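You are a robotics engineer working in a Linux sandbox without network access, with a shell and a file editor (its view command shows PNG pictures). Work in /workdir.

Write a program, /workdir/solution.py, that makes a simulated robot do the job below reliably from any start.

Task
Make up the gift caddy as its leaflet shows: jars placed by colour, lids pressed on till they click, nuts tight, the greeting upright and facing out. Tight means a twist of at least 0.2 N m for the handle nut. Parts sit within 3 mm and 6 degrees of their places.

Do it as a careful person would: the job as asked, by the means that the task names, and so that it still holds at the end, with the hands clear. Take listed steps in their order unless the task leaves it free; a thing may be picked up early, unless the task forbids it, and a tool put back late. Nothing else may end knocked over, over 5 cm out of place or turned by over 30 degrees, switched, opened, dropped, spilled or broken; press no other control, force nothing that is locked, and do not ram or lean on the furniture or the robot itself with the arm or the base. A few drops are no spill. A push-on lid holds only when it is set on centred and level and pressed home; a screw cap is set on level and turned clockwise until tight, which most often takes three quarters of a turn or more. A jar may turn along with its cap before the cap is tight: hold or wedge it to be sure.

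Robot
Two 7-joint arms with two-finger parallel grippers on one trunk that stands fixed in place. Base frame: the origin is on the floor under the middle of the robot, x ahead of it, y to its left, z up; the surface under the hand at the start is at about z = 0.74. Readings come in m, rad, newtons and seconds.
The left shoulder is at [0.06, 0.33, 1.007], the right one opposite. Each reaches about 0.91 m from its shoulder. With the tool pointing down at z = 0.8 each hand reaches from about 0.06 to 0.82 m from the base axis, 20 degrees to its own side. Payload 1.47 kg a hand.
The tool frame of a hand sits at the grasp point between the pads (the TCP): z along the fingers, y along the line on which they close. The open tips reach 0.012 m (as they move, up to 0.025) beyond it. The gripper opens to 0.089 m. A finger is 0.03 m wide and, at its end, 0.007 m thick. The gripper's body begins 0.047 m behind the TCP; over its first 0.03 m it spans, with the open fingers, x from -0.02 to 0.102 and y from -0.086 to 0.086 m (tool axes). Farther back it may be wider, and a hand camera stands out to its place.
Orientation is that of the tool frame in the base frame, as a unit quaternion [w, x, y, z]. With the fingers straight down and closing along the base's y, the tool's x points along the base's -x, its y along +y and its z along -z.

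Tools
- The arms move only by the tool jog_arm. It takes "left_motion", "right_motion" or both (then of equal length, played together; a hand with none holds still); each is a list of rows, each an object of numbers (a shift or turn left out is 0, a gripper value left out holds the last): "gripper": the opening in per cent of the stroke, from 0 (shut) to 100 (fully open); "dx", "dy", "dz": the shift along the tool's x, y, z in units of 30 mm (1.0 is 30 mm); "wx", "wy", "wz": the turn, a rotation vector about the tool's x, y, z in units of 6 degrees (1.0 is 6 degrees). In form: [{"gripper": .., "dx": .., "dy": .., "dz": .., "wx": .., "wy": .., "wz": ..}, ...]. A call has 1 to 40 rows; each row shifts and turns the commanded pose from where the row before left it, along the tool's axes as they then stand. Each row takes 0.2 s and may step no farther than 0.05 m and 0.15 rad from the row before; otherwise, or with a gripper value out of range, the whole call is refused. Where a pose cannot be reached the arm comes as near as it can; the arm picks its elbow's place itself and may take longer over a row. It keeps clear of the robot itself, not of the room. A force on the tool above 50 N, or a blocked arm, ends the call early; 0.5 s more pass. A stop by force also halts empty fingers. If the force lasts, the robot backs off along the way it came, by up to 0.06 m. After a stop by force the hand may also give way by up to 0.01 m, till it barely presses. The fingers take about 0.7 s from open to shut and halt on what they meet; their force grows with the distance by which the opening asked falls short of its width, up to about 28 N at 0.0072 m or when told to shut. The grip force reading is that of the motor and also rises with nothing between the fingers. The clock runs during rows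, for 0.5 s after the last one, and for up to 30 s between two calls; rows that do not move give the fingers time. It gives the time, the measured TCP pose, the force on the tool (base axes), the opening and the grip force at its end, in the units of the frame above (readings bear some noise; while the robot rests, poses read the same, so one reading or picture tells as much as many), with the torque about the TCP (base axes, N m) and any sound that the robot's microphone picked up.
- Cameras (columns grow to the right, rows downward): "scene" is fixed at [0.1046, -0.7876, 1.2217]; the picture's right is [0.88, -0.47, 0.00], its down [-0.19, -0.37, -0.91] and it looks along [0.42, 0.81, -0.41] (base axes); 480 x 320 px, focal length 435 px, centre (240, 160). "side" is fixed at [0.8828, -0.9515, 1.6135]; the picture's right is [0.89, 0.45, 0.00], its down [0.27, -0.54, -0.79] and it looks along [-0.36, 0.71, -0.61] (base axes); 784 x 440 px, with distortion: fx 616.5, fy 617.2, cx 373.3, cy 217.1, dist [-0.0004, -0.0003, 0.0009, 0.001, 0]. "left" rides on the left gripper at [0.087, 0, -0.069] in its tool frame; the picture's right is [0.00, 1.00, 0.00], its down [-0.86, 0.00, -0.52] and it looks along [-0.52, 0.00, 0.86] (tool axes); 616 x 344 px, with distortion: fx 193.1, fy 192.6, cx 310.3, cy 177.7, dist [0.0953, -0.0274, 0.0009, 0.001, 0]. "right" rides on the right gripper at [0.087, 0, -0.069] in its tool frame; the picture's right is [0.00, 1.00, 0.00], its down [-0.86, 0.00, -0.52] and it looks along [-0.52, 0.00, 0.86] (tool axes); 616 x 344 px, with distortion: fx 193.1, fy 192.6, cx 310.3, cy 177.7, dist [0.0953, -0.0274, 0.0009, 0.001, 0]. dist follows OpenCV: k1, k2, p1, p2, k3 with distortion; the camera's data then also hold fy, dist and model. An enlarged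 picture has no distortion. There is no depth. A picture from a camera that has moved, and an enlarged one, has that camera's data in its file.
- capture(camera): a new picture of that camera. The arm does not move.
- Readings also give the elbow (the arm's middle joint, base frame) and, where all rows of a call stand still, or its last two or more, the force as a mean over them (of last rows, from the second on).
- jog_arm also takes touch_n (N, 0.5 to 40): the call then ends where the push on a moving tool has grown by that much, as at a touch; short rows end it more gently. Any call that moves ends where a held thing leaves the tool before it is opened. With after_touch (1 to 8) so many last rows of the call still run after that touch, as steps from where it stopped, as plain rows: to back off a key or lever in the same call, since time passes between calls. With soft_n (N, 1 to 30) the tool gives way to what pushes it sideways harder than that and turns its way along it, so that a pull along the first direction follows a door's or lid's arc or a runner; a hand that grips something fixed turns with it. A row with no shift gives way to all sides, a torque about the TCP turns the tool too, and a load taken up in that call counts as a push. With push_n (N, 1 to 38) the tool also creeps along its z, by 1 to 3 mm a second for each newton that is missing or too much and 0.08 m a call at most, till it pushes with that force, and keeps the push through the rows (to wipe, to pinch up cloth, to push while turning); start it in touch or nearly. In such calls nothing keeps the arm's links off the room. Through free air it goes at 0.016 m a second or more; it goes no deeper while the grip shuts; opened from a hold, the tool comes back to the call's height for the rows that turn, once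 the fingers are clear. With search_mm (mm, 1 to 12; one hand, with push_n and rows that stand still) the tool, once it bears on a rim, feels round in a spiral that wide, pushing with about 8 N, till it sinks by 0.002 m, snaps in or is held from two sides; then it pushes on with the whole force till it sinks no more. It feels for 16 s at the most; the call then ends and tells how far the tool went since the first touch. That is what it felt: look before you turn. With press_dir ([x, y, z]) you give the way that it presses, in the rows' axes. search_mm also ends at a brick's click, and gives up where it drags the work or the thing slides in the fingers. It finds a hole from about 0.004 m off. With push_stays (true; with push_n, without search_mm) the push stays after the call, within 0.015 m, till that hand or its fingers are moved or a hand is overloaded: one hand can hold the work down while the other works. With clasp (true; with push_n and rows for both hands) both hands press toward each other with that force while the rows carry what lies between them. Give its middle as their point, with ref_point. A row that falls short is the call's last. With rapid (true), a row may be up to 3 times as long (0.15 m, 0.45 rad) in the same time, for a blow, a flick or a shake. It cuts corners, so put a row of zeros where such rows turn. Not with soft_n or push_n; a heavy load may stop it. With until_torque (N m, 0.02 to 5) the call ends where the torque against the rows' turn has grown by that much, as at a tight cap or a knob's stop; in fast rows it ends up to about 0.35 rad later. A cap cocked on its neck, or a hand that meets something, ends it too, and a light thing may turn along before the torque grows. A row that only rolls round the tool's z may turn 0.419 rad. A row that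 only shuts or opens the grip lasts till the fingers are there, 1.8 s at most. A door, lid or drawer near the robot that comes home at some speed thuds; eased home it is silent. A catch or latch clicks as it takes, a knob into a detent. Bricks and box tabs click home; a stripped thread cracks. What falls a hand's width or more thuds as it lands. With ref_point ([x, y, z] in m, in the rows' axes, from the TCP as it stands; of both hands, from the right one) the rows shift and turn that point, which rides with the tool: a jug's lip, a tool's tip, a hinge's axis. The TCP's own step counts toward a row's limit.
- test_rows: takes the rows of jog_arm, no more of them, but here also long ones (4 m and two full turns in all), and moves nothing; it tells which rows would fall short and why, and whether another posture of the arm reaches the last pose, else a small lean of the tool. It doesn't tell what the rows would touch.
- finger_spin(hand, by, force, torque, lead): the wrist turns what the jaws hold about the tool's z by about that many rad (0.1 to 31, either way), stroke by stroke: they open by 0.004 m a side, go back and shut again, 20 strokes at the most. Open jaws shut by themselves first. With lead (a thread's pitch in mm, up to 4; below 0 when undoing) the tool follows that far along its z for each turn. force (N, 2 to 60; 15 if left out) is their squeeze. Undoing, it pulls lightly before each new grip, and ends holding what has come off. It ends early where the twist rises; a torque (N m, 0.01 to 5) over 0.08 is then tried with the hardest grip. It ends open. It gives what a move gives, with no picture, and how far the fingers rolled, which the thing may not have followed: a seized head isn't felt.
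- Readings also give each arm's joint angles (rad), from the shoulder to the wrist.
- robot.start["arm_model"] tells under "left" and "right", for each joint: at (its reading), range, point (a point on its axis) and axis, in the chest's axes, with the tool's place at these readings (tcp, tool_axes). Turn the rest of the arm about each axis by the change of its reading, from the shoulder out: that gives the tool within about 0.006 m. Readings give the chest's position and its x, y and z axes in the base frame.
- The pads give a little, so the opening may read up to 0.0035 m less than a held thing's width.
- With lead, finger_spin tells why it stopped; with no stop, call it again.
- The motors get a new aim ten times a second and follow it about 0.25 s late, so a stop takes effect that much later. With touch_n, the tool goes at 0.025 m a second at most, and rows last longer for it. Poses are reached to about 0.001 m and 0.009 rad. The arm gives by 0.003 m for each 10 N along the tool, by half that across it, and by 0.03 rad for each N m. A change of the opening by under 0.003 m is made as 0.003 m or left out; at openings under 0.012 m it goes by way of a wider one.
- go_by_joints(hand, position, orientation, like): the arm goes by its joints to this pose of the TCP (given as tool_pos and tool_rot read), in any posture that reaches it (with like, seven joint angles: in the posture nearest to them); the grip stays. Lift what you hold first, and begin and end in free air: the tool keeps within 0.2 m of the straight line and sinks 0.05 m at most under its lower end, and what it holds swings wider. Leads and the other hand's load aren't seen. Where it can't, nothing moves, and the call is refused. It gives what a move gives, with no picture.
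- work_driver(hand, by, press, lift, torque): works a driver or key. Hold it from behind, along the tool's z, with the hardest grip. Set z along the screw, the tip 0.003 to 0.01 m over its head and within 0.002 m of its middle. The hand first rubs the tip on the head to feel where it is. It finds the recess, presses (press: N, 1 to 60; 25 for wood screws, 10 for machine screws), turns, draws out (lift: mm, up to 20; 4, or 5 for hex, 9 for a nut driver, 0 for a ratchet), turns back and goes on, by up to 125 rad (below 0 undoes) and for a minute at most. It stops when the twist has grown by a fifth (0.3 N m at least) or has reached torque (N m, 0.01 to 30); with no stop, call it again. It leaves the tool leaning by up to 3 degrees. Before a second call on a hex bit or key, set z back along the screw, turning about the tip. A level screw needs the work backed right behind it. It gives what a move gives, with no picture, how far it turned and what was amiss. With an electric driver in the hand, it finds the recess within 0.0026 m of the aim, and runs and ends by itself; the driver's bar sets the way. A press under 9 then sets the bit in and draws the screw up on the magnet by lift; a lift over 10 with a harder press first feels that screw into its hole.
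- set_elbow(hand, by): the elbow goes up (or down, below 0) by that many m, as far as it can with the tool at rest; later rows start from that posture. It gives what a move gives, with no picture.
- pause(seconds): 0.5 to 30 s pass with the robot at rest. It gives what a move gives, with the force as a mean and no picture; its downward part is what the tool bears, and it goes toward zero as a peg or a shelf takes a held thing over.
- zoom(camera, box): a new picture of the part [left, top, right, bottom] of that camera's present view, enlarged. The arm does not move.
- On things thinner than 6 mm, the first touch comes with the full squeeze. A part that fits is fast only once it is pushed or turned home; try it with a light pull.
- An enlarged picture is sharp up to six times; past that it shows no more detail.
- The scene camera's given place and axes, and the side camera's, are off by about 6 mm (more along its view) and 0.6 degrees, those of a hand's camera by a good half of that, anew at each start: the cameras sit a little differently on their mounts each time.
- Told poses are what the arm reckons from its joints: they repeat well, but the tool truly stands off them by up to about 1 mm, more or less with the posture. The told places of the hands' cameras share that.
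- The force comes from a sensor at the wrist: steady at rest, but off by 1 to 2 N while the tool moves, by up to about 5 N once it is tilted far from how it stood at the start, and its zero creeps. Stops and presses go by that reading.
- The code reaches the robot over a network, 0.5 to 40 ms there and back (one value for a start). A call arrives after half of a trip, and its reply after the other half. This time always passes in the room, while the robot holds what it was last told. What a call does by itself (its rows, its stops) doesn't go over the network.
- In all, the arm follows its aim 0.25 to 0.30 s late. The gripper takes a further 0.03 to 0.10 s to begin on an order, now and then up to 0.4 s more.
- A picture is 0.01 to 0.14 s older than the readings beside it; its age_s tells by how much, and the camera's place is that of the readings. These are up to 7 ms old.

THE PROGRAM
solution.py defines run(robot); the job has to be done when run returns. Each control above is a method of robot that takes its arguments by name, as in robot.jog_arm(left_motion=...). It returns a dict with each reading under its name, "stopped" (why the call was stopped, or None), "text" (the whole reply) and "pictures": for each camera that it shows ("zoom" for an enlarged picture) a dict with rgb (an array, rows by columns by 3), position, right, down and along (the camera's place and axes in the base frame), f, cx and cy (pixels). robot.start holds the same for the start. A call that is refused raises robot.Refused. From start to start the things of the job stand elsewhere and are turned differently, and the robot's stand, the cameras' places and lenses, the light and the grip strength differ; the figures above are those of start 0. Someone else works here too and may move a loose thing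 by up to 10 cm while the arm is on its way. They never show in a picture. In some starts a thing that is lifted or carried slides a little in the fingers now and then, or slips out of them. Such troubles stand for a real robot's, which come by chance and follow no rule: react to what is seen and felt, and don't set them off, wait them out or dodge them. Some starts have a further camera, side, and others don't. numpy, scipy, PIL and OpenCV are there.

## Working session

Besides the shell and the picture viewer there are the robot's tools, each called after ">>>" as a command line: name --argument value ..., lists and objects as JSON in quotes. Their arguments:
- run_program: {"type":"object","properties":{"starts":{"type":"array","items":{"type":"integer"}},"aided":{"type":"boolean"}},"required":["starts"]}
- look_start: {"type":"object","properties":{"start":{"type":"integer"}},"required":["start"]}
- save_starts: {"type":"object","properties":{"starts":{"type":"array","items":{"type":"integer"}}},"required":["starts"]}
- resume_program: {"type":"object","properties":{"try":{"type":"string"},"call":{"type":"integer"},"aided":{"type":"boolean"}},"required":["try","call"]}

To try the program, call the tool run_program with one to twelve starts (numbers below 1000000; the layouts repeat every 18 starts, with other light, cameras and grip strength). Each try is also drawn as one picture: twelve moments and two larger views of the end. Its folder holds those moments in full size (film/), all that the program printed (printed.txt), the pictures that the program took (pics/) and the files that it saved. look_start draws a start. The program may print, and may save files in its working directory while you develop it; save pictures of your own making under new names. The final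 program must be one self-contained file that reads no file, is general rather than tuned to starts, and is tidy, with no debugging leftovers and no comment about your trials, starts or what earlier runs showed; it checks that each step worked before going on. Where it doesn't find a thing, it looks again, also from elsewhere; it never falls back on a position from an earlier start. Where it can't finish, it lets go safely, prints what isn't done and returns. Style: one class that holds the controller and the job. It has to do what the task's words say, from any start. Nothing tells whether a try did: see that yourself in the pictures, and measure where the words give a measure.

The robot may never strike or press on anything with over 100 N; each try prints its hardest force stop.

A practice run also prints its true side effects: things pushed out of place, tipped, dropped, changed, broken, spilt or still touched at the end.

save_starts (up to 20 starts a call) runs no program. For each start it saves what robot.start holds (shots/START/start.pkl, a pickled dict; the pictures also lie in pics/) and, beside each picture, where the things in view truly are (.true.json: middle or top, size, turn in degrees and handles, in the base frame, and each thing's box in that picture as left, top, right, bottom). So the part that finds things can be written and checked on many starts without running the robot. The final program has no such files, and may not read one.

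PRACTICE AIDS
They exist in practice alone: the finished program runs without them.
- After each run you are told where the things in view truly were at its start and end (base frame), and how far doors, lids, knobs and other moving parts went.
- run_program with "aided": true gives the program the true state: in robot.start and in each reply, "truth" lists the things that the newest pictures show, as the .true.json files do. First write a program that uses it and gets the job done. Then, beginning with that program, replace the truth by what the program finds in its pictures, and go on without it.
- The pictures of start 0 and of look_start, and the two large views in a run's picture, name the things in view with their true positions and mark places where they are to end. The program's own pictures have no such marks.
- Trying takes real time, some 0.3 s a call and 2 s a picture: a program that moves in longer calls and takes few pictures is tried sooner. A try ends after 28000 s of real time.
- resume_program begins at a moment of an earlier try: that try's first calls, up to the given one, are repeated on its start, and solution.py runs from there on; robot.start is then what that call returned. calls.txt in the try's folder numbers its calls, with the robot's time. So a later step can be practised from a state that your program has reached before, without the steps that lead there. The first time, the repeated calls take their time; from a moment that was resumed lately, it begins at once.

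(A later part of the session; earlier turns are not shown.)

```bash
cd /workdir; cat src/p3_fit.py; cat src/p5_control.py
```

```text
# ---------------------------------------------------------------- fitting shapes to pictures

def make_view(shot, hand, tool, mount, opening, gains):
    """An undistorted picture with its camera's pose and the pixels that the hand itself leaves free."""
    rgb = np.asarray(shot["rgb"])
    tone = cv2.GaussianBlur(np.sqrt(rgb.astype(np.float32) / 255 + 0.02), (0, 0), 0.7)
    grain = max(float(np.median(np.linalg.norm(np.diff(tone, axis=1), axis=2))), 0.002)
    view = Record(rgb=rgb, tone=tone, grain=grain, f=shot["f"], centre=np.array([shot["cx"], shot["cy"]]) - 0.5,
                  hand=hand, tool=tool, camera=tool @ mount, free=np.ones(rgb.shape[:2], np.uint8), gains=gains, maps={})
    body = hand_at(opening + 0.002).shape
    for solid in [body[0], *body[6:]]:
        corners = carry(inverse(mount), rim(solid, 1.5 * MM))
        cv2.fillConvexPoly(view.free, cv2.convexHull(np.round(project(view, corners)).astype(np.int32)), 0)
    return view


def project(view, points):
    """Pixel places of points that are given in the camera's frame."""
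    return points[..., :2] / np.maximum(points[..., 2:], 0.01) * view.f + view.centre


def sample(image, pixels):
    flat = pixels.reshape(-1, 2).astype(np.float32)
    padded = np.resize(flat, (len(flat) // 1000 + 1, 1000, 2))
    values = cv2.remap(image, padded, None, cv2.INTER_LINEAR, borderMode=cv2.BORDER_REPLICATE)
    return values.reshape(-1, *image.shape[2:])[:len(flat)].reshape(*pixels.shape[:-1], *image.shape[2:])


def shown(view, pixels, margin=4):
    """Which pixels lie in the picture and not on the hand."""
    inside = ((pixels > margin) & (pixels < np.array(view.rgb.shape[1::-1]) - 1 - margin)).all(-1)
    return inside & (sample(view.free, pixels) > 0)


def unhidden(view, points, others):
    """Which points (base frame) lie in the picture with neither the hand nor the other things before them."""
    local = carry(inverse(view.camera), points)
    seen = shown(view, project(view, local)) & (local[:, 2] > 0.02)
    for other, frame in others:
        back = inverse(frame)
        seen[seen] = ~hides(other.shape, carry(back, points[seen]), carry(back, view.camera[:3, 3]))
    return seen


def visible_edges(model, frame, view, others):
    """The model's edge points and their directions, as far as the view shows them."""
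    eye = carry(inverse(frame), view.camera[:3, 3])
    sides = outline(model.drawn, eye, model.step)
    points, tangents = (np.vstack(pair) for pair in zip(model.edges, sides))
    seen = ~hides(model.drawn, points, eye)
    seen &= np.linalg.norm(np.cross(unit(eye - points), tangents), axis=1) > 0.15
    seen[seen] = unhidden(view, carry(frame, points[seen]), others)
    return points[seen], tangents[seen]


def edge_normals(view, to_camera, points, tangents):
    pixels = project(view, carry(to_camera, points))
    along = unit(project(view, carry(to_camera, points + 0.1 * MM * tangents)) - pixels)
    return pixels, along[..., ::-1] * (1, -1)


def nearest_edges(view, pixels, normals, reach):
    """For each pixel, how far along its normal the picture's edge lies, and how clear that is (0 to 1)."""
    steps = np.arange(-np.ceil(2 * reach) - 2, np.ceil(2 * reach) + 2.1, 0.5)
    line = pixels[:, None] + normals[:, None] * steps[:, None]
    along = normals[:, None, ::-1] * (-1, 1)
    profile = sum(sample(view.tone, line + shift * along) for shift in (-1.5, 0, 1.5)) / 3
    slope = np.linalg.norm(profile[:, 2:] - profile[:, :-2], axis=2)
    before, middle, after = slope[:, :-2], slope[:, 1:-1], slope[:, 2:]
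    steps = steps[2:-2]
    clear = np.clip(middle / (middle + 4 * view.grain) * 1.25 - 0.25, 0, 1)
    best = ((middle >= before) & (middle > after)) * np.sqrt(middle) * clear * np.exp(-0.5 * (steps / reach) ** 2)
    at = np.arange(len(pixels)), best.argmax(1)
    fine = 0.25 * (after[at] - before[at]) / np.maximum(2 * middle[at] - before[at] - after[at], 1e-6)
    return steps[at[1]] + np.clip(fine, -0.5, 0.5), clear[at] * (best[at] > 0)


def fit_edges(sightings, placed, spread, reaches):
    """Adjust some figures till the models' edges lie on the pictures' edges.

    sightings: (view, model, other things) for each picture; placed(figures) gives for each of them the poses
    of the camera and of the model. The figures start at zero and are expected within `spread` of it; each
    round looks for edges within its reach (mm). Each camera may also point a little off, as the arm's posture has it.
    Returns the figures and, for each sighting, the share of the model's edges that were found.
    """
    count = len(spread)
    spread = np.r_[spread, np.full(3 * len(sightings), 0.0015)]
    figures = np.zeros(len(spread))

    def pointed(values):
        return [(camera @ pose(rotation=turn(off)), frame)
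                for (camera, frame), off in zip(placed(values[:count]), values[count:].reshape(-1, 3))]

    for reach in reaches:
        marks = []
        for (view, model, others), (camera, frame) in zip(sightings, pointed(figures)):
            view = Record(**{**vars(view), "camera": camera})
            points, tangents = visible_edges(model, frame, view, others)
            pixels, normals = edge_normals(view, inverse(camera) @ frame, points, tangents)
            per_mm = view.f * MM / max(carry(inverse(camera) @ frame, model.middle)[2], 0.05)
            fine = max(1.0, 0.3 * per_mm)
            offsets, clear = nearest_edges(view, pixels, normals, max(fine, reach * per_mm))
            marks.append(Record(view=view, points=points, normals=normals / fine, clear=clear,
                                goals=pixels + normals * offsets[:, None],
                                reach=np.full(len(points), max(1.0, reach * per_mm / fine))))

        def misses(values):
            return [((project(m.view, carry(inverse(camera) @ frame, m.points)) - m.goals) * m.normals).sum(1)
                    for m, (camera, frame) in zip(marks, pointed(values))]

        miss = np.concatenate(misses(figures))
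        clear, reach = np.concatenate([m.clear for m in marks]), np.concatenate([m.reach for m in marks])
        slopes = np.stack([(np.concatenate(misses(figures + 1e-5 * row)) - miss) / 1e-5
                           for row in block_diag(np.eye(count), np.tile(np.eye(3), len(marks)))], 1)
        owner = np.repeat(np.eye(len(marks)), [len(m.points) for m in marks], 0)
        slopes = np.hstack([slopes[:, :count], np.tile(slopes[:, count:], len(marks)) * np.repeat(owner, 3, 1)])
        change = np.zeros(len(spread))
        for scale in np.geomspace(reach, np.maximum(0.4, reach / 4), 6) if len(miss) else ():
            weight = 0.25 * clear / (1 + ((miss + slopes @ change) / scale) ** 2) ** 2 / scale ** 2
            change = -np.linalg.solve((slopes.T * weight) @ slopes + np.diag(spread ** -2.0),
                                      (slopes.T * weight) @ miss + figures / spread ** 2)
        figures = figures + change
    found = [np.mean((np.abs(miss) < 1.0) & (m.clear > 0.25)) if len(miss) >= 10 else np.nan
             for m, miss in zip(marks, misses(figures))]
    return figures[:count], np.array(found)


def fit_pose(model, frame, views, others, shift, twist, reaches=(4, 3, 2, 1, 0.5), axes=None):
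    """The pose near the given one that suits the views best, and the share of its edges found (nan if none is in view).

    It is expected within `shift` (mm) along and `twist` (degrees) about each of the base's or the given axes.
    """
    pivot = pose(carry(frame, model.middle), axes)

    def moved(figures):
        return pivot @ nudge(figures) @ inverse(pivot) @ frame

    figures, found = fit_edges([(view, model, others) for view in views],
                               lambda values: [(view.camera, moved(values)) for view in views],
                               np.r_[np.array(shift) * MM, np.radians(twist)], reaches)
    return moved(figures), np.nan if np.isnan(found).all() else np.nanmean(found)


def align(view, model, frame, others):
    """Turn the view's camera a little, so that a known thing shows in its place. Returns the share of its edges found."""
    def turned(figures):
        return view.camera @ pose(rotation=turn(figures))

    figures, found = fit_edges([(view, model, others)], lambda values: [(turned(values), frame)], (0.005, 0.005, 0.003),
                               (5, 3, 2, 1, 0.5))
    if found[0] > 0.4:
        view.camera = turned(figures)
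    return found[0]


def edge_field(view, blur=0):
    """The picture's edges, blurred by so many pixels. Each is the cosine and sine of twice its normal's angle."""
    if 0 not in view.maps:
        across, down = (cv2.Sobel(view.tone, cv2.CV_32F, *order, scale=1 / 8) for order in ((1, 0), (0, 1)))
        doubled = np.dstack([(across ** 2 - down ** 2).sum(2), 2 * (across * down).sum(2)])
        size = np.sqrt(np.linalg.norm(doubled, axis=2))
        ridge = cv2.Canny(*((slope * 20 / view.grain).astype(np.int16) for slope in (across, down)), 25, 45, L2gradient=True)
        view.maps[0] = unit(doubled) * ((ridge > 0) * view.free * size / (size + 2 * view.grain))[..., None].astype(np.float32)
    if blur not in view.maps:
        view.maps[blur] = cv2.GaussianBlur(view.maps[0], (0, 0), blur) * 2.5 * blur
    return view.maps[blur]


def edge_support(view, points, tangents, blur):
    """How well (up to 1) the picture's edges run along the tangents at these points, all in the camera's frame."""
    pixels = project(view, points)
    x, y = np.moveaxis(unit(tangents[..., :2] * points[..., 2:] - points[..., :2] * tangents[..., 2:]), -1, 0)
    width = np.clip(round(blur * view.f / max(np.median(points[..., 2]), 0.05)), 1, 12)
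    field = sample(edge_field(view, int(width)), pixels)
    return np.clip(field[..., 0] * (y * y - x * x) - 2 * field[..., 1] * x * y, -0.3, 1)


def fit_load(model, tool, in_hand, views, others):
    """How a thing truly lies in the hand, and the share of its edges found. It may have slid and turned between the pads."""
    slides = np.array([at(x, 0, z + 12) @ spin(1, pitch) @ at(0, 0, -12) for x in range(-16, 17, 2) for z in range(-8, 21, 2)
                       for pitch in range(-27, 28, 3)])
    frames, scores = tool @ slides @ in_hand, np.zeros(len(slides))
    for view in views:
        points, tangents = (values[::3] for values in visible_edges(model, tool @ in_hand, view, others))
        change = (inverse(view.camera) @ frames).astype(np.float32)
        turns = change[:, :3, :3].transpose(0, 2, 1)
        if len(points) > 3:
            scores += edge_support(view, points @ turns + change[:, None, :3, 3], tangents @ turns, 1.2 * MM).mean(1)
    fits = [fit_pose(model, frame, views, others, (2, 0.4, 2), (0.3, 2, 0.3), (4, 3, 2, 1, 0.5, 0.3), tool)
            for frame in (tool @ in_hand, frames[scores.argmax()])]
    frame, found = fits[int(fits[1][1] > fits[0][1] + 0.06)]
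    return inverse(tool) @ frame, found


def fit_mount(views, caddy, others):
    """How the camera truly sits on the hand, from its views of the caddy. Also the caddy's pose and the share found."""
    def solved(figures):
        return MOUNT @ nudge(figures[:6]), caddy @ nudge(figures[6:])

    def placed(figures):
        mount, frame = solved(figures)
        return [(view.tool @ mount, frame) for view in views]

    spread = np.r_[np.full(3, 4 * MM), np.full(3, 0.012), 8 * MM, 8 * MM, 0.02 * MM, 0.001, 0.001, 0.03]
    figures, found = fit_edges([(view, MODELS["caddy"], others) for view in views], placed, spread,
                               (7, 6, 5, 4, 3, 2, 1, 0.5, 0.3))
    return *solved(figures), float(np.min(np.nan_to_num(found)))


# ---------------------------------------------------------------- the controller and the job

def remembered(method):
    """Work a plan out only once for the same arguments, till the job forgets its plans."""
    @wraps(method)
    def recall(self, *arguments):
        key = method, *(value.tobytes() if isinstance(value, np.ndarray) else id(value) if isinstance(value, Record) else value
                        for value in arguments)
        if key not in self.plans:
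            self.plans[key] = method(self, *arguments)
        return self.plans[key]

    return recall


class CaddyJob:
    """Drives the two arms through the leaflet's steps. A step that goes wrong raises RuntimeError."""

    def __init__(self, robot):
        self.robot = robot
        self.state = robot.start
        chest = pose(self.state["chest position"])
        self.chains = {hand: arm_chain(self.state["arm_model"][hand], chest) for hand in HANDS}
        self.aim = {hand: self.tool(hand) for hand in HANDS}
        self.aim_exact = dict.fromkeys(HANDS, False)
        self.mount = dict.fromkeys(HANDS, MOUNT)
        self.gains = {}
        self.held = dict.fromkeys(HANDS)
        self.board = Record(name="board", model=MODELS["board"], frame=None)
        self.caddy = Record(name="caddy", kind="caddy", model=MODELS["caddy"], frame=None, home=None)
        self.leaflet = Record(name="leaflet", model=MODELS["leaflet"], frame=None)
        self.room = None
        self.racks = []
        self.things = [Record(name=f"{kind} {i}", kind=kind, model=MODELS[kind], frame=None, last_seen=None, home=None,
                              studied=False, fastened=False, grasp=None, in_hand=None, put=None,
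                              tries=0, bumps=0, slides=0, troubles=0)
                       for i, (kind, _, _) in enumerate(sum(STEPS, []))]
        self.steps = [[Record(name=f"place {i}", kind=kind, anchor=self.caddy, home=home, entry=entry * MM, thing=None)
                       for i, (kind, home, entry) in enumerate(step)] for step in STEPS]
        self.focus = np.array([0.55, 0.0, BOARD_TOP])
        self.in_doubt = False
        self.margin = 2 * MM
        self.sweeps = 0
        self.failures = Counter()
        self.plans = {}

    # ------------------------------------------------------------ readings and the room

    def call(self, control, **arguments):
        """Use one of the robot's controls, and notice if a hand has lost its load. Returns why it stopped, or None."""
        try:
            self.state = getattr(self.robot, control)(**arguments)
        except self.robot.Refused as refusal:
            raise RuntimeError(f"{control} was refused: {refusal}") from None
        stopped = self.state["stopped"]
        for hand, thing in self.held.items():
            if thing and ("left the tool" in (stopped or "") or self.opening(hand) < max(thing.grasp.width - 0.008, MM)):
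                self.lose_aim(hand)
                self.held[hand], thing.frame = None, self.tool(hand) @ thing.in_hand
                self.lose(thing)
                raise RuntimeError(f"the {thing.kind} slipped out")
        return stopped

    def tool(self, hand):
        w, x, y, z = self.state[hand + "_tool_rot"]
        return pose(self.state[hand + "_tool_pos"], Rotation.from_quat([x, y, z, w]).as_matrix())

    def opening(self, hand):
        return self.state[hand + "_opening"]

    def joints(self, hand):
        return np.array(self.state[hand + "_joint angles"])

    def inward(self, hand, point):
        """The level direction from the point toward the arm's shoulder."""
        return unit((self.chains[hand].points[0] - point) * (1, 1, 0))

    def bodies(self, hand, frame=pose()):
        """The hand and what it holds, each with its pose in the tool's frame, or with the tool at the given pose."""
        thing = self.held[hand]
        return [(hand_at(self.opening(hand)), frame)] + ([(thing.model, frame @ thing.in_hand)] if thing else [])

    def supports(self):
        return [(self.board.model, self.board.frame), (TABLE, self.room)]

    def obstacles(self, *without):
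        """What stands on the board and the table, as far as it is known."""
        return [(thing.model, thing.frame) for thing in (self.caddy, self.leaflet, *self.racks, *self.things)
                if thing.frame is not None and thing not in without and thing not in self.held.values()]

    def loose(self):
        """The things that lie about, as far as they have been found."""
        return [thing for thing in self.things if thing.frame is not None and thing.home is None and thing not in self.held.values()]

    def missing(self):
        return [thing for thing in self.things if thing.frame is None]

    @staticmethod
    def middle(thing):
        return carry(thing.frame, thing.model.middle)

    @staticmethod
    def lose(thing):
        thing.last_seen, thing.frame, thing.studied, thing.fastened = thing.frame, None, False, False

    def place_caddy(self, frame):
        self.caddy.frame = frame
        for thing in self.things:
            if thing.home is not None:
                thing.frame = frame @ thing.home

    # ------------------------------------------------------------ moving

    def jog(self, hand, frames, **options):
        """Lead the tool through the poses, one row each. Returns why it stopped, or None."""
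        for first in range(0, len(frames), 40):
            way, rows = [self.aim[hand], *frames[first:first + 40]], []
            for before, after in zip(way, way[1:]):
                step = inverse(before) @ after
                values = np.r_[step[:3, 3] / 0.03, turn_vector(step) / np.radians(6)].round(7)
                rows.append(dict(zip(("dx", "dy", "dz", "wx", "wy", "wz"), map(float, values))))
            stopped = self.call("jog_arm", **{hand + "_motion": rows}, **options)
            self.aim[hand] = way[-1]
            if stopped:
                self.lose_aim(hand)
                if "row's line" in stopped:
                    line = [blend(a, b, share) for a, b in zip(way, way[1:]) for share in np.linspace(0, 1, 21)]
                    self.aim[hand] = min(line, key=lambda frame: stride(frame, self.aim[hand], 0.005))
                return stopped
        return None

    def lose_aim(self, hand):
        self.aim[hand], self.aim_exact[hand] = self.tool(hand), False

    def through(self, hand, waypoints, step=0.025):
        """The poses of the rows that lead straight from one waypoint to the next."""
        return [frame for a, b in zip([self.aim[hand], *waypoints], waypoints) for frame in straight(a, b, step)]

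    def move(self, hand, *waypoints, step=0.025, settle=3):
        """Go through free air from waypoint to waypoint, and let the arm come to rest."""
        stopped = self.jog(hand, self.through(hand, waypoints, step) + [waypoints[-1]] * settle)
        if stopped:
            raise RuntimeError(stopped)
        if np.linalg.norm(self.tool(hand)[:3, 3] - waypoints[-1][:3, 3]) > 0.005:
            self.lose_aim(hand)
            raise RuntimeError(f"the {hand} hand fell short")

    def creep(self, hand, *waypoints, step=0.02):
        """Go from waypoint to waypoint, ready to stop at a touch."""
        if self.jog(hand, self.through(hand, waypoints, step) + [waypoints[-1]] * 3, touch_n=8):
            raise RuntimeError("something is in the way")

    def arrive(self, hand, goal):
        """Bring the tool exactly to a pose close by. Returns the shift by which its aim had to be put off for that.

        The motors leave out small steps, so each try comes from a little farther off.
        """
        shift = pose()
        for _ in range(3):
            self.move(hand, shift @ lifted(goal, 0.004) @ spin(2, 1.6), shift @ goal, step=0.012)
            miss = (goal - self.tool(hand))[:3, 3] * (1, 1, 0)
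            print("ARRIVE", show(self.tool(hand), goal), end=" ")  # DEV
            if np.linalg.norm(miss) < 0.7 * MM:
                break
            shift = pose(0.8 * miss) @ shift
        return self.aim[hand] @ inverse(goal)

    def posture(self, hand, frame):
        """Joint angles that reach the pose with the arm clear of the room, or None."""
        for swing in SWINGS:
            angles = joints_for(self.chains[hand], frame, swing)
            if angles is not None and arm_clear(self.chains[hand], angles, self.room):
                return angles
            if angles is None and not swing:
                break
        return None

    def set_posture(self, hand, swing):
        """Bring the elbow back to its place. Going by the joints also tells the exact pose that the arm is commanded to."""
        goal = self.aim[hand]
        angles = joints_for(self.chains[hand], goal, swing)
        if angles is None or abs(angles[6] - self.joints(hand)[6]) > 2 \
                or (abs(self.joints(hand)[2] - swing) < 0.25 and (self.aim_exact[hand] or self.held[hand])):
            return
        x, y, z, w = map(float, Rotation.from_matrix(goal[:3, :3]).as_quat())
        stopped = self.call("go_by_joints", hand=hand, position=goal[:3, 3].tolist(), orientation=[w, x, y, z],
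                            like=angles.tolist())
        self.aim_exact[hand] = True
        if stopped:
            self.lose_aim(hand)
            raise RuntimeError(stopped)

    def ladder(self, hand, frame, height):
        """Poses that lead from this one up by the height, drawn toward the shoulder where the arm needs it, or None."""
        chain, inward = self.chains[hand], self.inward(hand, frame[:3, 3])
        rungs, pull = [frame], 0.0
        for rise in np.linspace(0, height, int(np.ceil(max(height - MM, 0) / 0.02)) + 1)[1:]:
            while stretch(chain, pose(UP * rise + inward * pull) @ frame) > FULL_STRETCH - 0.003:
                pull += 0.003
                if pull > rise + 0.01:
                    return None
            rungs.append(pose(UP * rise + inward * pull) @ frame)
        return rungs

    def way_out(self, hand, frame, fingers):
        """Poses that lead the empty hand from this one back along its fingers and up above everything, or None."""
        backed = frame @ pose((0, 0, -0.012 - 0.06 * abs(frame[2, 1])))
        rungs = self.ladder(hand, backed, SAFE_Z - lowest([(fingers, pose())], backed))
        return rungs and [frame, *rungs]

    def crossing(self, hand, goal, swing):
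        """Poses that lead to the goal by an even change of the joints, or None."""
        chain = self.chains[hand]
        begin, end = (joints_for(chain, frame, swing) for frame in (self.aim[hand], goal))
        if end is None:
            return None
        if begin is None or abs(begin[6] - self.joints(hand)[6]) > 2:
            begin = self.joints(hand)
        errors = inverse(forward(chain, begin)[0]) @ self.aim[hand], inverse(forward(chain, end)[0]) @ goal
        return np.array([forward(chain, begin + (end - begin) * share)[0] @ blend(*errors, share)
                         for share in np.linspace(0, 1, 3 + int(np.abs(end - begin) @ (50, 50, 0, 30, 25, 25, 12)))])

    def detours(self, hand, crossing):
        """The crossing as it is and bent to either side, each raised to pass over what is in its way; the best first.

        An empty hand keeps above everything. A load is carried over the board, and low where the way is known.
        """
        thing, wanting = self.held[hand], skyline(self.obstacles())
        points = np.vstack([carry(place, body.hull) for body, place in self.bodies(hand)])
        points = points @ crossing[:, :3, :3].transpose(0, 2, 1)
        floor = crossing[:, 2, 3].copy()
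        if thing and not self.in_doubt:
            floor[1:-1] = 0
        else:
            floor = np.maximum(floor, SAFE_Z - 0.002 - points[..., 2].min(1))
        shares, line = np.linspace(0, 1, len(crossing))[:, None], (crossing[-1] - crossing[0])[:3, 3]
        aside = unit(np.cross(UP, line)) if np.hypot(*line[:2]) > 0.02 else unit(crossing[0, :3, 3] * (1, 1, 0))
        offers = []
        for bend, skew in [(0, 1), *product((-0.04, 0.04, -0.08, 0.08, -0.13, 0.13), (0.5, 1, 2) if thing else (1,))]:
            way = crossing.copy()
            way[:, :3, 3] += bend * np.sin(np.pi * shares ** skew) * aside
            swept = points + way[:, None, :3, 3]
            run = np.r_[0, np.cumsum(np.linalg.norm(np.diff(swept[:, ::20, :2], axis=0), axis=2).mean(1))]
            needed = np.maximum(way[:, 2, 3] + wanting(swept), floor)
            way[:, 2, 3] = (needed - np.abs(run[:, None] - run)).max(1)
            steps = np.linalg.norm(np.diff(np.vstack([crossing[0, :3, 3], way[:, :3, 3], crossing[-1, :3, 3]]), axis=0), axis=1)
            cost = steps.sum() * 0.03
            if thing:
                middles = way[:, :3, :3] @ carry(thing.in_hand, thing.model.middle) + way[:, :3, 3]
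                brink = distance_to(TABLE.shape, carry(inverse(self.room), middles - (0.07, 0.07, 0)) * (1, 1, 0) - 0.02 * UP)
                cost += (steps[1:] + steps[:-1]) / 2 @ (middles[:, 2] - BOARD_TOP + 3 * np.maximum(brink, 0))
            offers.append((cost, way))
        return [way for _, way in sorted(offers, key=lambda offer: offer[0])]

    def route(self, hand, goal, ahead=()):
        """The poses up, across and down to the goal, and a swing of the elbow that suits them and the poses ahead; or None."""
        chain, bodies = self.chains[hand], self.bodies(hand)
        others = self.bodies(OTHER[hand], self.tool(OTHER[hand]))
        room = 0.55 * min(gap(body, end @ place, others) for end in (self.aim[hand], goal) for body, place in bodies)

        def suits(frame, swing):
            angles = joints_for(chain, frame, swing)
            return angles is not None and arm_clear(chain, angles, self.room)

        for swing in SWINGS:
            crossing = self.crossing(hand, goal, swing) if all(suits(frame, swing) for frame in (goal, *ahead)) else None
            for way in self.detours(hand, crossing) if crossing is not None else ():
                up, down = (self.ladder(hand, end, (top - end)[2, 3]) for end, top in ((self.aim[hand], way[0]), (goal, way[-1])))
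                if up is None or down is None:
                    continue
                way[:, :3, 3] += np.linspace((up[-1] - way[0])[:3, 3], (down[-1] - way[-1])[:3, 3], len(way))
                if all(stretch(chain, frame) < FULL_STRETCH and suits(frame, swing) for frame in way[4::4]) \
                        and all(gap(body, frame @ place, others) >= room for frame in (*up, *way[::2], *down) for body, place in bodies):
                    return up, way, down[::-1], swing
        return None

    def travel(self, hand, goal, ahead=()):
        """Bring the hand to a pose in free air. The elbow wanders as the wrist rolls, and is set back on the way."""
        route = self.route(hand, goal, ahead)
        if route is None:
            raise RuntimeError(f"no free way for the {hand} hand")
        up, way, down, swing = route
        step = 0.03 if self.held[hand] else 0.045
        rows = self.through(hand, up[1:2], 0.007) + up[2:] + up[1:][-1:] * 2
        if abs(self.joints(hand)[2] - swing) > 0.3:
            self.move(hand, *rows, up[-1], step=step, settle=0)
            self.set_posture(hand, swing)
            rows = []
        last = mark = way[0]
        for frame, following in zip(way[1:-1], way[2:]):
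            if stride(last, following, step) > 1:
                rows.append(last := frame)
                if angle_between(frame, mark) > 1.1 and angle_between(frame, goal) > 0.4:
                    self.move(hand, *rows, step=step, settle=0)
                    self.set_posture(hand, swing)
                    rows, mark = [], frame
        self.move(hand, *rows, *down[:1] * (len(down) > 1), *down, step=step)
        self.set_posture(hand, swing)

    def park(self, hand, target=None, across=None):
        """Put the hand aside with its camera facing the target, and looking along `across` as far as it can."""
        board = np.array([0.55, 0.0]) if self.board.frame is None else self.board.frame[:2, 3]
        target = np.r_[board, 0] if target is None else target
        offers = []
        for x in (0.3, 0.37, 0.45, 0.53, 0.61):
            spot = np.array([x, board[1] + 0.4 * SIDE[hand], 1.0])
            sight = unit((target - spot) * (1, 1, 0))
            frame = pose(spot) @ spin(2, np.degrees(np.arctan2(sight[1], sight[0]))) @ spin(1, -20) @ DOWN
            slant = 1 if across is None else abs(sight @ across)
            moved = np.linalg.norm(spot - self.aim[hand][:3, 3])
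            if self.posture(hand, frame) is not None and gap(hand_at(STROKE), frame, self.obstacles()) >= 0.03:
                offers.append((0.1 * moved - min(slant, 0.4), moved, frame))
        for _, moved, frame in sorted(offers, key=lambda offer: offer[0]):
            if moved < 0.01 and angle_between(frame, self.aim[hand]) < 0.35:
                break
            if self.route(hand, frame):
                self.travel(hand, frame)
                break
        if not self.held[hand] and self.opening(hand) < STROKE - 0.01:
            self.set_grip(hand, STROKE)

    def make_way(self, hand):
        """Get the other hand out of this one's way."""
        other = OTHER[hand]
        middle = 0.0 if self.board.frame is None else self.board.frame[1, 3]
        if abs(SIDE[other] * (self.tool(other)[1, 3] - middle) - 0.4) > 0.01:
            self.park(other)

    def set_grip(self, hand, width):
        percent = float(np.clip(100 * width / STROKE, 0, 100))
        if self.call("jog_arm", **{hand + "_motion": [{"gripper": percent}, {}]}):
            self.lose_aim(hand)
```

```bash
cd /workdir; cat src/p4_find.py
```

```text
# ---------------------------------------------------------------- finding things by their colours

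def white_balance(rgb):
    """Gains for red, green and blue that make the grey parts of the picture neutral."""
    pixels = np.asarray(rgb)[::2, ::2].reshape(-1, 3).astype(np.float32)
    pixels = pixels[(pixels.min(1) > 60) & (pixels.max(1) < 245)]
    gains = np.ones(3, np.float32)
    for tolerance in (0.25, 0.15, 0.1, 0.07):
        balanced = pixels * gains
        grey = pixels[balanced.min(1) > (1 - tolerance) * balanced.max(1)]
        if len(grey) > 100:
            gains = 1 / np.median(grey / grey.mean(1, keepdims=True), 0)
    return gains


def tint(view, colour, blur=1):
    """A mask of the pixels that have the colour, blurred by so many pixels."""
    if (colour, blur) not in view.maps:
        balanced = cv2.GaussianBlur(view.rgb.astype(np.float32), (0, 0), 0.8) * view.gains / 255
        hue, saturation, value = cv2.split(cv2.cvtColor(balanced, cv2.COLOR_RGB2HSV))
        mask = np.any([((hue - first) % 360 < last - first) & (saturation >= least) & (saturation <= most)
                       for first, last, least, most in COLOURS[colour]], 0) & (value > 0.06)
        view.maps[colour, blur] = cv2.GaussianBlur(mask.astype(np.float32), (0, 0), blur)
    return view.maps[colour, blur]


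def blinded(view, others):
    """The view without the pixels that the other things take up."""
    free = view.free.copy()
    for other, frame in others:
        for solid in other.shape:
            corners = carry(inverse(view.camera) @ frame, rim(solid, 2 * MM))
            if corners[:, 2].min() > 0.02:
                cv2.fillConvexPoly(free, cv2.convexHull(np.round(project(view, corners)).astype(np.int32)), 0)
    return Record(**{**vars(view), "free": free})


def coloured_share(patches, frames, views, blur):
    """For each pose, the share of the patches' points that the views show in the patches' colours."""
    hits, seen = np.zeros((2, len(frames)))
    for view, (colour, rows) in product(views, patches):
        change = (inverse(view.camera) @ frames).astype(np.float32)
        points, normals = (rows[:, i:i + 3] @ change[:, :3, :3].transpose(0, 2, 1) for i in (0, 3))
        points += change[:, None, :3, 3]
        pixels = project(view, points)
        weight = np.clip(-(normals * unit(points)).sum(2) - 0.15, 0, 1) * shown(view, pixels, 1) * (points[..., 2] > 0.02)
        width = np.clip(round(blur * view.f / np.linalg.norm(change[:, :3, 3], axis=1).mean()), 1, 12)
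        hits += (weight * sample(tint(view, colour, int(width)), pixels)).sum(1)
        seen += weight.sum(1)
    return hits / (seen + 0.02 * sum(len(rows) for _, rows in patches) + 1e-6)


def agreement(model, frames, views, blur=MM):
    """For each pose, how much more the views show the model's colours on it than beside it (up to 1)."""
    frames = np.asarray(frames)
    return coloured_share(model.painted, frames, views, blur) - 0.7 * coloured_share(model.beside, frames, views, blur)


def presence(model, views, places):
    """For each place, how much of the model's colours the views show round it (up to 1)."""
    hits, seen = np.zeros((2, len(places)))
    for view in views:
        local = carry(inverse(view.camera), places)
        pixels = project(view, local)
        width = int(view.f * min(model.half[0], 0.026) / np.linalg.norm(local.mean(0))) * 2 + 1
        weight = shown(view, pixels, 1) & (local[:, 2] > 0.02)
        mask = sum(tint(view, colour) for colour, _ in model.painted) * view.free
        hits += weight * sample(cv2.blur(np.minimum(mask, 1), (width, width)), pixels)
        seen += weight
    return hits / (seen + 0.2)


def climb(model, frame, views, step, angle):
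    """Slide and turn the pose on its support till its colour agrees best. Returns it with its agreement."""
    for _ in range(5):
        middle = carry(frame, model.middle)
        tries = [pose(middle + (x, y, 0)) @ spin(2, turned) @ pose(-middle) @ frame
                 for x, y, turned in product((0, -step, step), (0, -step, step), (0, -angle, angle) if angle else (0,))]
        scores = agreement(model, tries, views, step / 3)
        frame, step, angle = tries[scores.argmax()], step * 0.6, angle * 0.6
    return frame, scores.max()


def beyond(board, points):
    """How far each point lies outside the board, along the board's x and y."""
    return np.abs(carry(inverse(board), points)[..., :2]) - MODELS["board"].half[:2]


def support(board, points, overhang=0.0):
    """The height of what lies under each point: the board or the table."""
    return np.where(beyond(board, points).max(-1) < overhang, BOARD_TOP, TABLE_TOP) if board is not None else BOARD_TOP


def attitudes(kind):
    """The ways in which a thing of this kind rests on a level surface."""
    if kind in JARS:
        return [pose()] + [pose((0, 0, 0.026)) @ spin(2, yaw) @ spin(1, 90) for yaw in range(0, 180, 20)]
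    yaws = {"board": range(-15, 16, 5), "caddy": range(0, 180, 10), "bar": range(0, 180, 5)}
    return [spin(2, yaw) for yaw in yaws.get(kind, (0,))]


def candidates(kind, views, middle, reach, board, count=1):
    """Up to `count` poses near the middle where the views show such a thing, each with its agreement."""
    model = MODELS[kind]
    step = float(np.clip(0.2 * model.half[0], 0.004, 0.014))
    places = np.mgrid[-reach:reach:step, -reach:reach:step, :1].reshape(3, -1).T + np.r_[middle[:2], BOARD_TOP + model.middle[2]]
    places = places[presence(model, views, places) > 0.22]
    frames = np.zeros((0, 4, 4))
    for attitude in attitudes(kind):
        turned = np.tile(attitude, (len(places), 1, 1))
        turned[:, :2, 3] = places[:, :2] - carry(attitude, model.middle)[:2]
        turned[:, 2, 3] += support(board, places, 0.008)
        frames = np.vstack([frames, turned])
    scores = [score for first in range(0, len(frames), 2000)
              for score in agreement(model, frames[first:first + 2000], views, step / 2)]
    frames, found = frames[np.argsort(scores)[::-1]], []
    while len(frames) and len(found) < count:
        frame, score = climb(model, frames[0], views, step, 90 / len(attitudes(kind)) if len(attitudes(kind)) > 1 else 0)
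        found.append((frame, score))
        middles = frames[:, :3, :3] @ model.middle + frames[:, :3, 3]
        frames = frames[np.linalg.norm(middles - carry(frame, model.middle), axis=1) > 1.6 * model.half[:2].max()]
    return found


def tipped(model, frame, board):
    """The pose of a flat thing that has tipped over the board's edge onto the table, or None where it cannot."""
    outside = beyond(board, carry(frame, model.middle))
    axis = int(outside.argmax())
    outward = board[:3, axis] * np.sign(carry(inverse(board), frame[:3, 3])[axis])
    edge = board[:3, 3] + outward * MODELS["board"].half[axis]
    overhang = ((carry(frame, model.hull) - edge) @ outward).max()
    if outside.max() < -0.005 or overhang > 2 * model.half[0] + 0.02:
        return None
    angle = np.arcsin(min((BOARD_TOP - TABLE_TOP) / max(overhang, MM), 0.6))
    hinge = pose(edge, turn(np.cross(UP, outward) * angle)) @ pose(-edge)
    result = hinge @ lifted(frame, BOARD_TOP - frame[2, 3])
    return pose((carry(frame, model.middle) - carry(result, model.middle)) * (1, 1, 0)) @ result


def legibility(kind, frame, views, others):
    """How well the views bear out the print that the thing has at this pose: above 0 if more for than against.

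    Print shows as changes of tone along its lines.
    """
    total = 0.0
    for view, (sign, rows) in product(views, zip((1, -1), PRINT[kind])):
        points, normals = carry(frame, rows[:, :3]), rows[:, 3:] @ frame[:3, :3].T
        seen = ((unit(view.camera[:3, 3] - points) * normals).sum(1) > 0.4) & unhidden(view, points, others)
        along = 0.5 * MM * np.cross(frame[:3, 2], normals[seen])
        before, after = (sample(view.tone, project(view, carry(inverse(view.camera), points[seen] + step))) for step in (-along, along))
        total += sign * (np.clip(np.linalg.norm(after - before, axis=1) - 2 * view.grain, 0, 0.1) - 0.004).sum()
    return total


def right_way(kind, frame, views, others):
    """The pose turned so that the thing's print reads as the views show it; as it is, where they don't tell."""
    twins = [frame @ turned for turned in likenesses(kind)]
    scores = [legibility(kind, twin, views, others) + 0.1 * (twin is twins[0]) for twin in twins]
    print("READ", np.round(scores, 1), end=" ")  # DEV
    return twins[np.argmax(scores)]


def settle(kind, frame, views, others, board):
    """The exact pose of a thing that rests near the given pose, and the share of its edges that show there."""
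    model = MODELS[kind]
    outside = beyond(board, carry(frame, model.middle)).max()
    level = (4, 4, 0.3), (0.01, 0.01, 6)
    if kind in JARS:
        frame, found = fit_pose(model, frame, views, others, *level)
        return right_way(kind, frame, views, others) if lean(frame) > 45 else frame, found
    frame = pose(frame[:3, 3] * (1, 1, 0), spin(2, heading(frame)))
    fits = [fit_pose(model, lifted(frame, height), views, others, *level)
            for height, possible in ((BOARD_TOP, outside < 0.006), (TABLE_TOP, outside > 0.006)) if possible]
    leaning = tipped(model, lifted(frame, BOARD_TOP), board)
    if leaning is not None:
        fits.append(fit_pose(model, leaning, views, others, (4, 4, 1.5), (4, 4, 4)))
    return max(fits, key=lambda fit: np.nan_to_num(fit[1]))


def find_parts(views, wanted, middle, reach, others, board):
    """The loose parts near the middle, as (kind, pose), up to the wanted number of each kind."""
    found = []
    for group in ((*JARS, "lid"), ("bar", "nut")):
        taken = others + [(MODELS[kind], frame) for kind, frame in found]
        rest = [blinded(view, taken) for view in views]
        offers = []
        for kind in (kind for kind in group if wanted.get(kind)):
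            for frame, score in candidates(kind, rest, middle, reach, board, wanted[kind] + 1):
                if score > 0.22:
                    frame, share = settle(kind, frame, views, taken, board)
                    offers.append((score + np.nan_to_num(share), kind, frame))
        for quality, kind, frame in sorted(offers, key=lambda offer: -offer[0]):
            taken = others + [(MODELS[kind], frame) for kind, frame in found]
            if quality > 0.8 and sum(kind == other for other, _ in found) < wanted[kind] \
                    and gap(MODELS[kind], frame, taken) > -0.005:
                found.append((kind, frame))
    return found


def find_moved(model, frame, contents, views):
    """The pose of a thing that has been pushed aside with its contents (model, pose in its frame), and the share found."""
    def others(place):
        return [(other, place @ home) for other, home in contents]

    shifts = np.mgrid[-0.13:0.131:0.005, -0.13:0.131:0.005, :1].reshape(3, -1).T
    turned = [frame @ spin(2, yaw) for yaw in range(-45, 46, 3)]
    scores = np.zeros((len(turned), len(shifts)))
    for view, (i, place) in product(views, enumerate(turned)):
        points, tangents = (values[::6] for values in visible_edges(model, place, view, others(place)))
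        points = carry(inverse(view.camera), carry(place, points) + shifts[:, None]).astype(np.float32)
        if len(tangents):
            scores[i] += (edge_support(view, points, tangents @ (inverse(view.camera) @ place)[:3, :3].T, 2.5 * MM)
                          * shown(view, project(view, points))).sum(1)
    fits = []
    for _ in range(8):
        i, k = np.unravel_index(scores.argmax(), scores.shape)
        scores[max(i - 2, 0):i + 3, np.linalg.norm(shifts - shifts[k], axis=1) < 0.012] = -np.inf
        place = pose(shifts[k]) @ turned[i]
        fits.append(fit_pose(model, place, views, others(place), (5, 5, 0.01), (0.01, 0.01, 3), (5, 4, 3, 2, 1, 0.5)))
    print("MOVED", np.round([f for _, f in fits], 2))  # DEV
    return max(fits, key=lambda fit: np.nan_to_num(fit[1]))


def find_leaflet(views, board):
    """The pose of the leaflet that leans behind the board, or None."""
    frames = [board @ pose((x, y, TABLE_TOP - BOARD_TOP)) @ spin(2, yaw) @ spin(1, 29)
              for x in np.arange(0.17, 0.3, 0.012) for y in np.arange(-0.12, 0.22, 0.012) for yaw in range(-20, 21, 5)]
    model = MODELS["leaflet"]
    frame, score = climb(model, frames[agreement(model, frames, views, 0.006).argmax()], views, 0.008, 2)
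    return frame if score > 0.5 else None


def find_plates(views, wanted, racks, others):
    """The plates that stand in the racks, as (kind, pose), up to the wanted number of each kind."""
    offers = []
    for rack, kind in product(racks, PLATES):
        if wanted.get(kind) and rack.model.half[1] < MODELS[kind].half[1] and (kind == "plaque") == (rack is racks[-1]):
            frame, found = fit_pose(MODELS[kind], rack.frame, views, others, (1, 4, 0.01), (0.01, 0.01, 1),
                                    (3, 2, 1, 0.5), rack.frame)
            offers.append((np.nan_to_num(found), kind, frame))
    found = []
    for share, kind, frame in sorted(offers, key=lambda offer: -offer[0]):
        if share > 0.5 and sum(kind == other for other, _ in found) < wanted[kind] \
                and gap(MODELS[kind], frame, [(MODELS[other], place) for other, place in found]) > 0:
            found.append((kind, frame))
    return found


# ---------------------------------------------------------------- finding a thing however it lies

def strange_edges(view, colour, others):
    """The picture's edges of this colour (or any) that no known thing accounts for, or None if there are none.

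    For each of their pixels this gives its ray, and the normal of the plane through the eye and the edge;
    for each pixel of the picture, which of them is nearest and how far (pixels) it is.
    """
    field = edge_field(view)
    rows, columns = np.nonzero(field.any(2) & (tint(view, colour, 2) > 0.12 if colour else True))
    known = [np.full((1, 4), -99.0)]
    for model, frame in others:
        pixels, normals = edge_normals(view, inverse(view.camera) @ frame, *visible_edges(model, frame, view, others))
        known.append(np.c_[pixels, 3 * (normals ** 2 @ (1, -1)), 6 * normals.prod(1)])
    strange = KDTree(np.vstack(known)).query(np.c_[columns, rows, 3 * unit(field[rows, columns])])[0] > 2.2
    rows, columns = rows[strange], columns[strange]
    if len(rows) == 0:
        return None
    blank = np.ones_like(view.free)
    blank[rows, columns] = 0
    distance, labels = cv2.distanceTransformWithLabels(blank, cv2.DIST_L2, 5, labelType=cv2.DIST_LABEL_PIXEL)
    angle = 0.5 * np.arctan2(*field[rows, columns].T[::-1])
    rays = np.c_[(np.c_[columns, rows] - view.centre) / view.f, np.ones(len(rows))]
    planes = np.cross(rays, np.c_[-np.sin(angle), np.cos(angle), 0 * angle])
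    return Record(view=view, rays=unit(rays) @ view.camera[:3, :3].T, planes=unit(planes) @ view.camera[:3, :3].T,
                  nearest=labels - 1, distance=distance)


def trace(own, rest, middle, reach):
    """Follow the rays of one view's edges to where the other views agree best. Returns rows of point and direction."""
    eye, heights = own.view.camera[:3, 3], np.arange(TABLE_TOP - MM, SAFE_Z, 0.8 * MM)
    chosen = np.flatnonzero(np.linalg.norm(np.cross(own.rays, middle - eye), axis=1) < reach)
    chosen = chosen[::len(chosen) // 2500 + 1]
    rays, planes = own.rays[chosen], own.planes[chosen]
    points = (eye + rays[:, None] * ((heights - eye[2]) / np.minimum(rays[:, 2:], -0.1))[..., None]).astype(np.float32)
    weights, nearest = [], []
    for other in rest:
        pixels = project(other.view, carry(inverse(other.view.camera), points)).round()
        columns, rows = np.moveaxis(np.clip(pixels, 0, np.array(other.distance.shape[::-1]) - 1).astype(int), -1, 0)
        blur = max(1.0, 0.8 * MM * other.view.f / np.linalg.norm(other.view.camera[:3, 3] - middle))
        weights.append(np.exp(-0.5 * (other.distance[rows, columns] / blur) ** 2))
        nearest.append(other.nearest[rows, columns])
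    ray, step = np.nonzero(sum(weights) > 1.6)
    normals = np.stack([other.planes[table[ray, step]] for other, table in zip(rest, nearest)], 1)
    askew = unit(np.cross(normals, planes[ray, None])) @ normals.transpose(0, 2, 1)
    votes = np.stack([table[ray, step] for table in weights], 1)[:, None] * np.exp(-50 * askew ** 2)
    votes = votes[np.arange(len(votes)), votes.sum(2).argmax(1)]
    scores = np.zeros(points.shape[:2])
    scores[ray, step] = votes.sum(1)
    best = (step == scores.argmax(1)[ray]) & (votes.sum(1) > 1.6)
    normals = np.hstack([normals[best] * np.sqrt(votes[best, :, None]), planes[ray[best], None]])
    spread, axes = np.linalg.eigh(normals.transpose(0, 2, 1) @ normals)
    return np.c_[points[ray[best], step[best]], axes[:, :, 0]][spread[:, 1] > 0.03]


def wires(views, colour, middle, reach, others):
    """Points in space on the edges of unknown things, their directions, and how well each lines up with its neighbours."""
    edges = [found for view in views if (found := strange_edges(view, colour, others))]
    found = np.vstack([np.zeros((0, 6))] + [trace(own, [other for other in edges if other is not own], middle, reach)
                                            for own in edges if len(edges) > 2])
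    for model, frame in others:
        found = found[distance_to(model.shape, carry(inverse(frame), found[:, :3])) > MM]
    points, tangents = found[:, :3], found[:, 3:]
    distance, near = KDTree(points).query(points, 40, distance_upper_bound=0.006)
    near = np.where(np.isfinite(distance), near, np.arange(len(points))[:, None])
    off = points[near] - points[:, None]
    along, aside = np.abs((off * tangents[:, None]).sum(2)), np.linalg.norm(np.cross(off, tangents[:, None]), axis=2)
    in_line = (along > 0.5 * MM) & (aside < 0.7 * MM + 0.2 * along) & (np.abs((tangents[near] * tangents[:, None]).sum(2)) > 0.93)
    share = in_line.sum(1) / (np.isfinite(distance).sum(1) + 5)
    return Record(points=points[share > 0.07], tangents=tangents[share > 0.07], share=share[share > 0.07])


def edge_pairs(points, tangents, weights, span, count, chance):
    """Random pairs of edge points, up to `span` apart: figures that don't depend on a pair's pose, and a frame that does."""
    a, b = chance.choice(len(points), (2, 300000), p=weights / weights.sum())
    length, x = np.linalg.norm(points[b] - points[a], axis=1), unit(points[b] - points[a])
    s, t = (tangents[end] * chance.choice((-1, 1), (len(end), 1)) for end in (a, b))
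    across = [np.cross(x, tangent) for tangent in (s, t)]
    good = np.flatnonzero((length > span / 4) & (length < span) & ((across[0] * across[1]).sum(1) > -0.1)
                          & (np.linalg.norm(sum(across), axis=1) > 0.7))[:count]
    x, y = x[good], unit(sum(across)[good])
    axes = np.stack([x, y, np.cross(x, y)], 2)
    figures = np.c_[length[good] / MM, 8 * (s[good, None] @ axes)[:, 0], 8 * (t[good, None] @ axes)[:, 0]]
    return figures, poses((points[a[good]] + points[b[good]]) / 2, axes)


def wire_guesses(model, wire):
    """Poses at which many of the model's edges run along the wires, best first."""
    def marks(points, tangents):
        """Edge points as places in a space where those of like direction are near each other."""
        return np.concatenate([points / MM, 4 * tangents ** 2, 5.7 * tangents * np.roll(tangents, 1, -1)], -1)

    if len(wire.points) < 20:
        return []
    chance, span = np.random.default_rng(0), min(2 * model.half.max(), 0.09)
    seen, places = edge_pairs(wire.points, wire.tangents, wire.share ** 2, span, 6000, chance)
    known, origins = edge_pairs(*model.edges, np.ones(len(model.edges[0])), span, 100000, chance)
    distance, match = KDTree(known).query(seen, 4, distance_upper_bound=2.5)
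    frames = places[np.nonzero(np.isfinite(distance))[0]] @ np.linalg.inv(origins[match[np.isfinite(distance)]])
    tree = KDTree(marks(wire.points, wire.tangents))
    for number, reach in ((40, 4), (120, 5), (120, 5), (120, 4), (120, 3), (120, 2.5), (120, 2.5), (120, 2.5)):
        pick = chance.permutation(len(model.edges[0]))[:number]
        points, tangents = (values[pick] @ frames[:, :3, :3].transpose(0, 2, 1) for values in model.edges)
        distance, near = tree.query(marks(points + frames[:, None, :3, 3], tangents), distance_upper_bound=1.5 * reach)
        near = np.minimum(near, len(wire.points) - 1)
        fit = np.exp(-2 * (distance / reach) ** 2) * np.sqrt(wire.share[near])
        frames, points, tangents, near, fit = (values[np.argsort(-fit.sum(1))[:400]] for values in (frames, points, tangents, near, fit))
        across = np.eye(3) - tangents[..., None] * tangents[..., None, :]
        slopes = np.concatenate([across, np.cross(points[..., None, :], across) / 0.03], -1)
        weighted = (slopes * fit[..., None, None]).swapaxes(-1, -2)
        miss = wire.points[near] - points - frames[:, None, :3, 3]
        step = np.linalg.solve((weighted @ slopes).sum(1) + 0.2 * np.eye(6), (weighted @ miss[..., None]).sum(1))[..., 0]
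        frames = poses(frames[:, :3, 3] + step[:, :3], turns_of(step[:, 3:] / 0.03) @ frames[:, :3, :3])
    return list(frames)


def colour_guesses(model, views, middle, reach, others):
    """Poses near the middle at which the views show the model's colours, best first."""
    chance = np.random.default_rng(0)
    places = np.mgrid[-reach:reach:0.006, -reach:reach:0.006, TABLE_TOP + model.half.min():BOARD_TOP + 0.1:0.006]
    places = places.reshape(3, -1).T + middle * (1, 1, 0)
    places = places[np.argsort(-presence(model, views, places))[:6000]]
    for other, frame in others:
        places = places[distance_to(other.shape, carry(inverse(frame), places)) > 0.8 * model.half.min()]
    found = []
    while len(places) and len(found) < 8:
        near = np.linalg.norm(places - places[0], axis=1) < 0.02
        middles, places = chance.choice(places[near], 1500), places[~near]
        turns = Rotation.from_quat(chance.normal(size=(1500, 4))).as_matrix()
        for spread in (1, 0.7, 0.5, 0.3, 0.2, 0.1):
            frames = poses(middles - turns @ model.middle, turns)
            scores = agreement(model, frames, views, (0.7 + 2 * spread) * MM)
            for other, frame in others:
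                scores -= 20 * np.maximum(0.9 * model.half.min() - distance_to(other.shape, carry(inverse(frame), middles)), 0)
            best = np.argsort(-scores)[np.arange(300) % 15]
            middles = middles[best] + chance.normal(0, 5 * MM * spread, (300, 3))
            turns = turns_of(chance.normal(0, 0.25 * spread, (300, 3))) @ turns[best]
        found.append((scores.max(), frames[scores.argmax()]))
    return [frame for _, frame in sorted(found, key=lambda entry: -entry[0])]


def guesses(kind, views, middle, reach, others, board):
    """A few different poses near the middle at which such a thing may lie."""
    model, kept = MODELS[kind], []
    colour = model.painted[0][0] if model.painted else None
    for frame in colour_guesses(model, views, middle, reach, others) if kind in JARS \
            else wire_guesses(model, wires(views, colour, middle, reach, others)):
        if len(kept) < 5 and all(max(misplacement(kind, frame @ turned, other)) > 0.005
                                 for other in kept for turned in likenesses(kind)):
            kept.append(frame)
    if kind in JARS:
        kept += [frame for frame, _ in candidates(kind, views, middle, reach, board, 2)]
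    return kept


def ends_matched(model, frame, views, others):
    """The pose slid along the thing's length till its cross edges lie best on those in the pictures."""
    shifts = np.arange(-25, 26)[:, None] * MM * frame[:3, 1]
    scores = -np.linalg.norm(shifts, axis=1)
    for view in views:
        points, tangents = visible_edges(model, frame, view, [])
        points, tangents = carry(frame, points[np.abs(tangents[:, 1]) < 0.8]), tangents[np.abs(tangents[:, 1]) < 0.8] @ frame[:3, :3].T
        if len(points):
            points = points + shifts[:, None]
            seen = unhidden(view, points.reshape(-1, 3), others).reshape(len(shifts), -1)
            scores += (seen * edge_support(view, carry(inverse(view.camera), points), tangents @ view.camera[:3, :3], MM)).sum(1)
    return pose(shifts[scores.argmax()]) @ frame


def levelled(kind, frame, others):
    """The pose with a slight lean taken out and set down on what lies just under it, or None if it leans more."""
    model, up = MODELS[kind], frame[2, :3]
    slight = np.abs(up) < 0.16
    if kind in ROUND:
        slight[:2] = np.hypot(*up[:2]) < 0.16
    if slight.sum() < (1 if kind in ROUND else 2):
        return None
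    middle = carry(frame, model.middle)
    frame = pose(middle) @ inverse(aimed(frame[:3, :3] @ (up * ~slight))) @ pose(-middle) @ frame
    frame = lifted(frame, 0.003)
    drop = gap(model, frame, others, 0.007)
    return lifted(frame, -drop) if 0 < drop < 0.006 else None


def locate(kind, frames, views, others, seats):
    """The exact pose, near one of the given ones, of a thing that rests on the others or on one of its seats, or None."""
    model, offers = MODELS[kind], []
    bulks = [model, Record(**{**vars(model), "shape": []})] if kind == "lid" else [model]  # A lid is hollow.
    rough = [fit_pose(model, frame @ turned, views, others, (4, 4, 4), (6, 6, 6), (4, 3, 2))[0]
             for frame, turned in product(frames, [pose()] if kind in PRINT else likenesses(kind))]
    slid = [(frame, ends_matched(model, frame, views, others)) for frame in rough if kind not in ROUND]
    for frame in rough + [after for before, after in slid if np.abs(after - before).max() > 1.5 * MM]:
        frame, found = fit_pose(model, frame, views, others, (3, 3, 3), (4, 4, 4), (1.5, 1, 0.5, 0.5))
        level = levelled(kind, frame, others)
        if level is not None:
            level, share = fit_pose(model, level, views, others, (2, 2, 0.01), (0.01, 0.01, 3), (2, 1, 0.5, 0.5))
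            frame, found = (level, share) if share > found - 0.13 else (frame, found)
        coloured = coloured_share(model.painted, frame @ np.array(likenesses(kind)), views, MM).max() if model.painted else 1
        afloat = min(abs(gap(body, frame, others, 0.008)) for body in bulks)
        apart = min(distance_to(other.shape, carry(inverse(place) @ frame, model.middle)) for other, place in others)
        if found > 0.6 and coloured > 0.5 and any(np.all(np.array(misplacement(kind, frame, seat)) < (0.004, 0.009)) for seat in seats):
            afloat, apart = 0.0, np.inf
        count = sum(len(visible_edges(model, frame, view, others)[0]) for view in views)
        print("  LOC", kind, round(found, 2), round(coloured, 2), round(afloat * 1000, 1), count, (carry(frame, model.middle) * 1000).round(1), round(lean(frame)), level is frame)  # DEV
        if found > 0.5 and coloured > 0.2 and afloat < 0.006 and apart > 0.4 * model.half.min() - MM:
            offers.append(((found - 0.45 - 30 * max(afloat - MM, 0)) * count, frame))
    frame = max(offers, key=lambda offer: offer[0])[1] if offers else None
    return right_way(kind, frame, views, others) if offers and kind in PRINT and (kind not in JARS or 45 < lean(frame) < 135) else frame
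```

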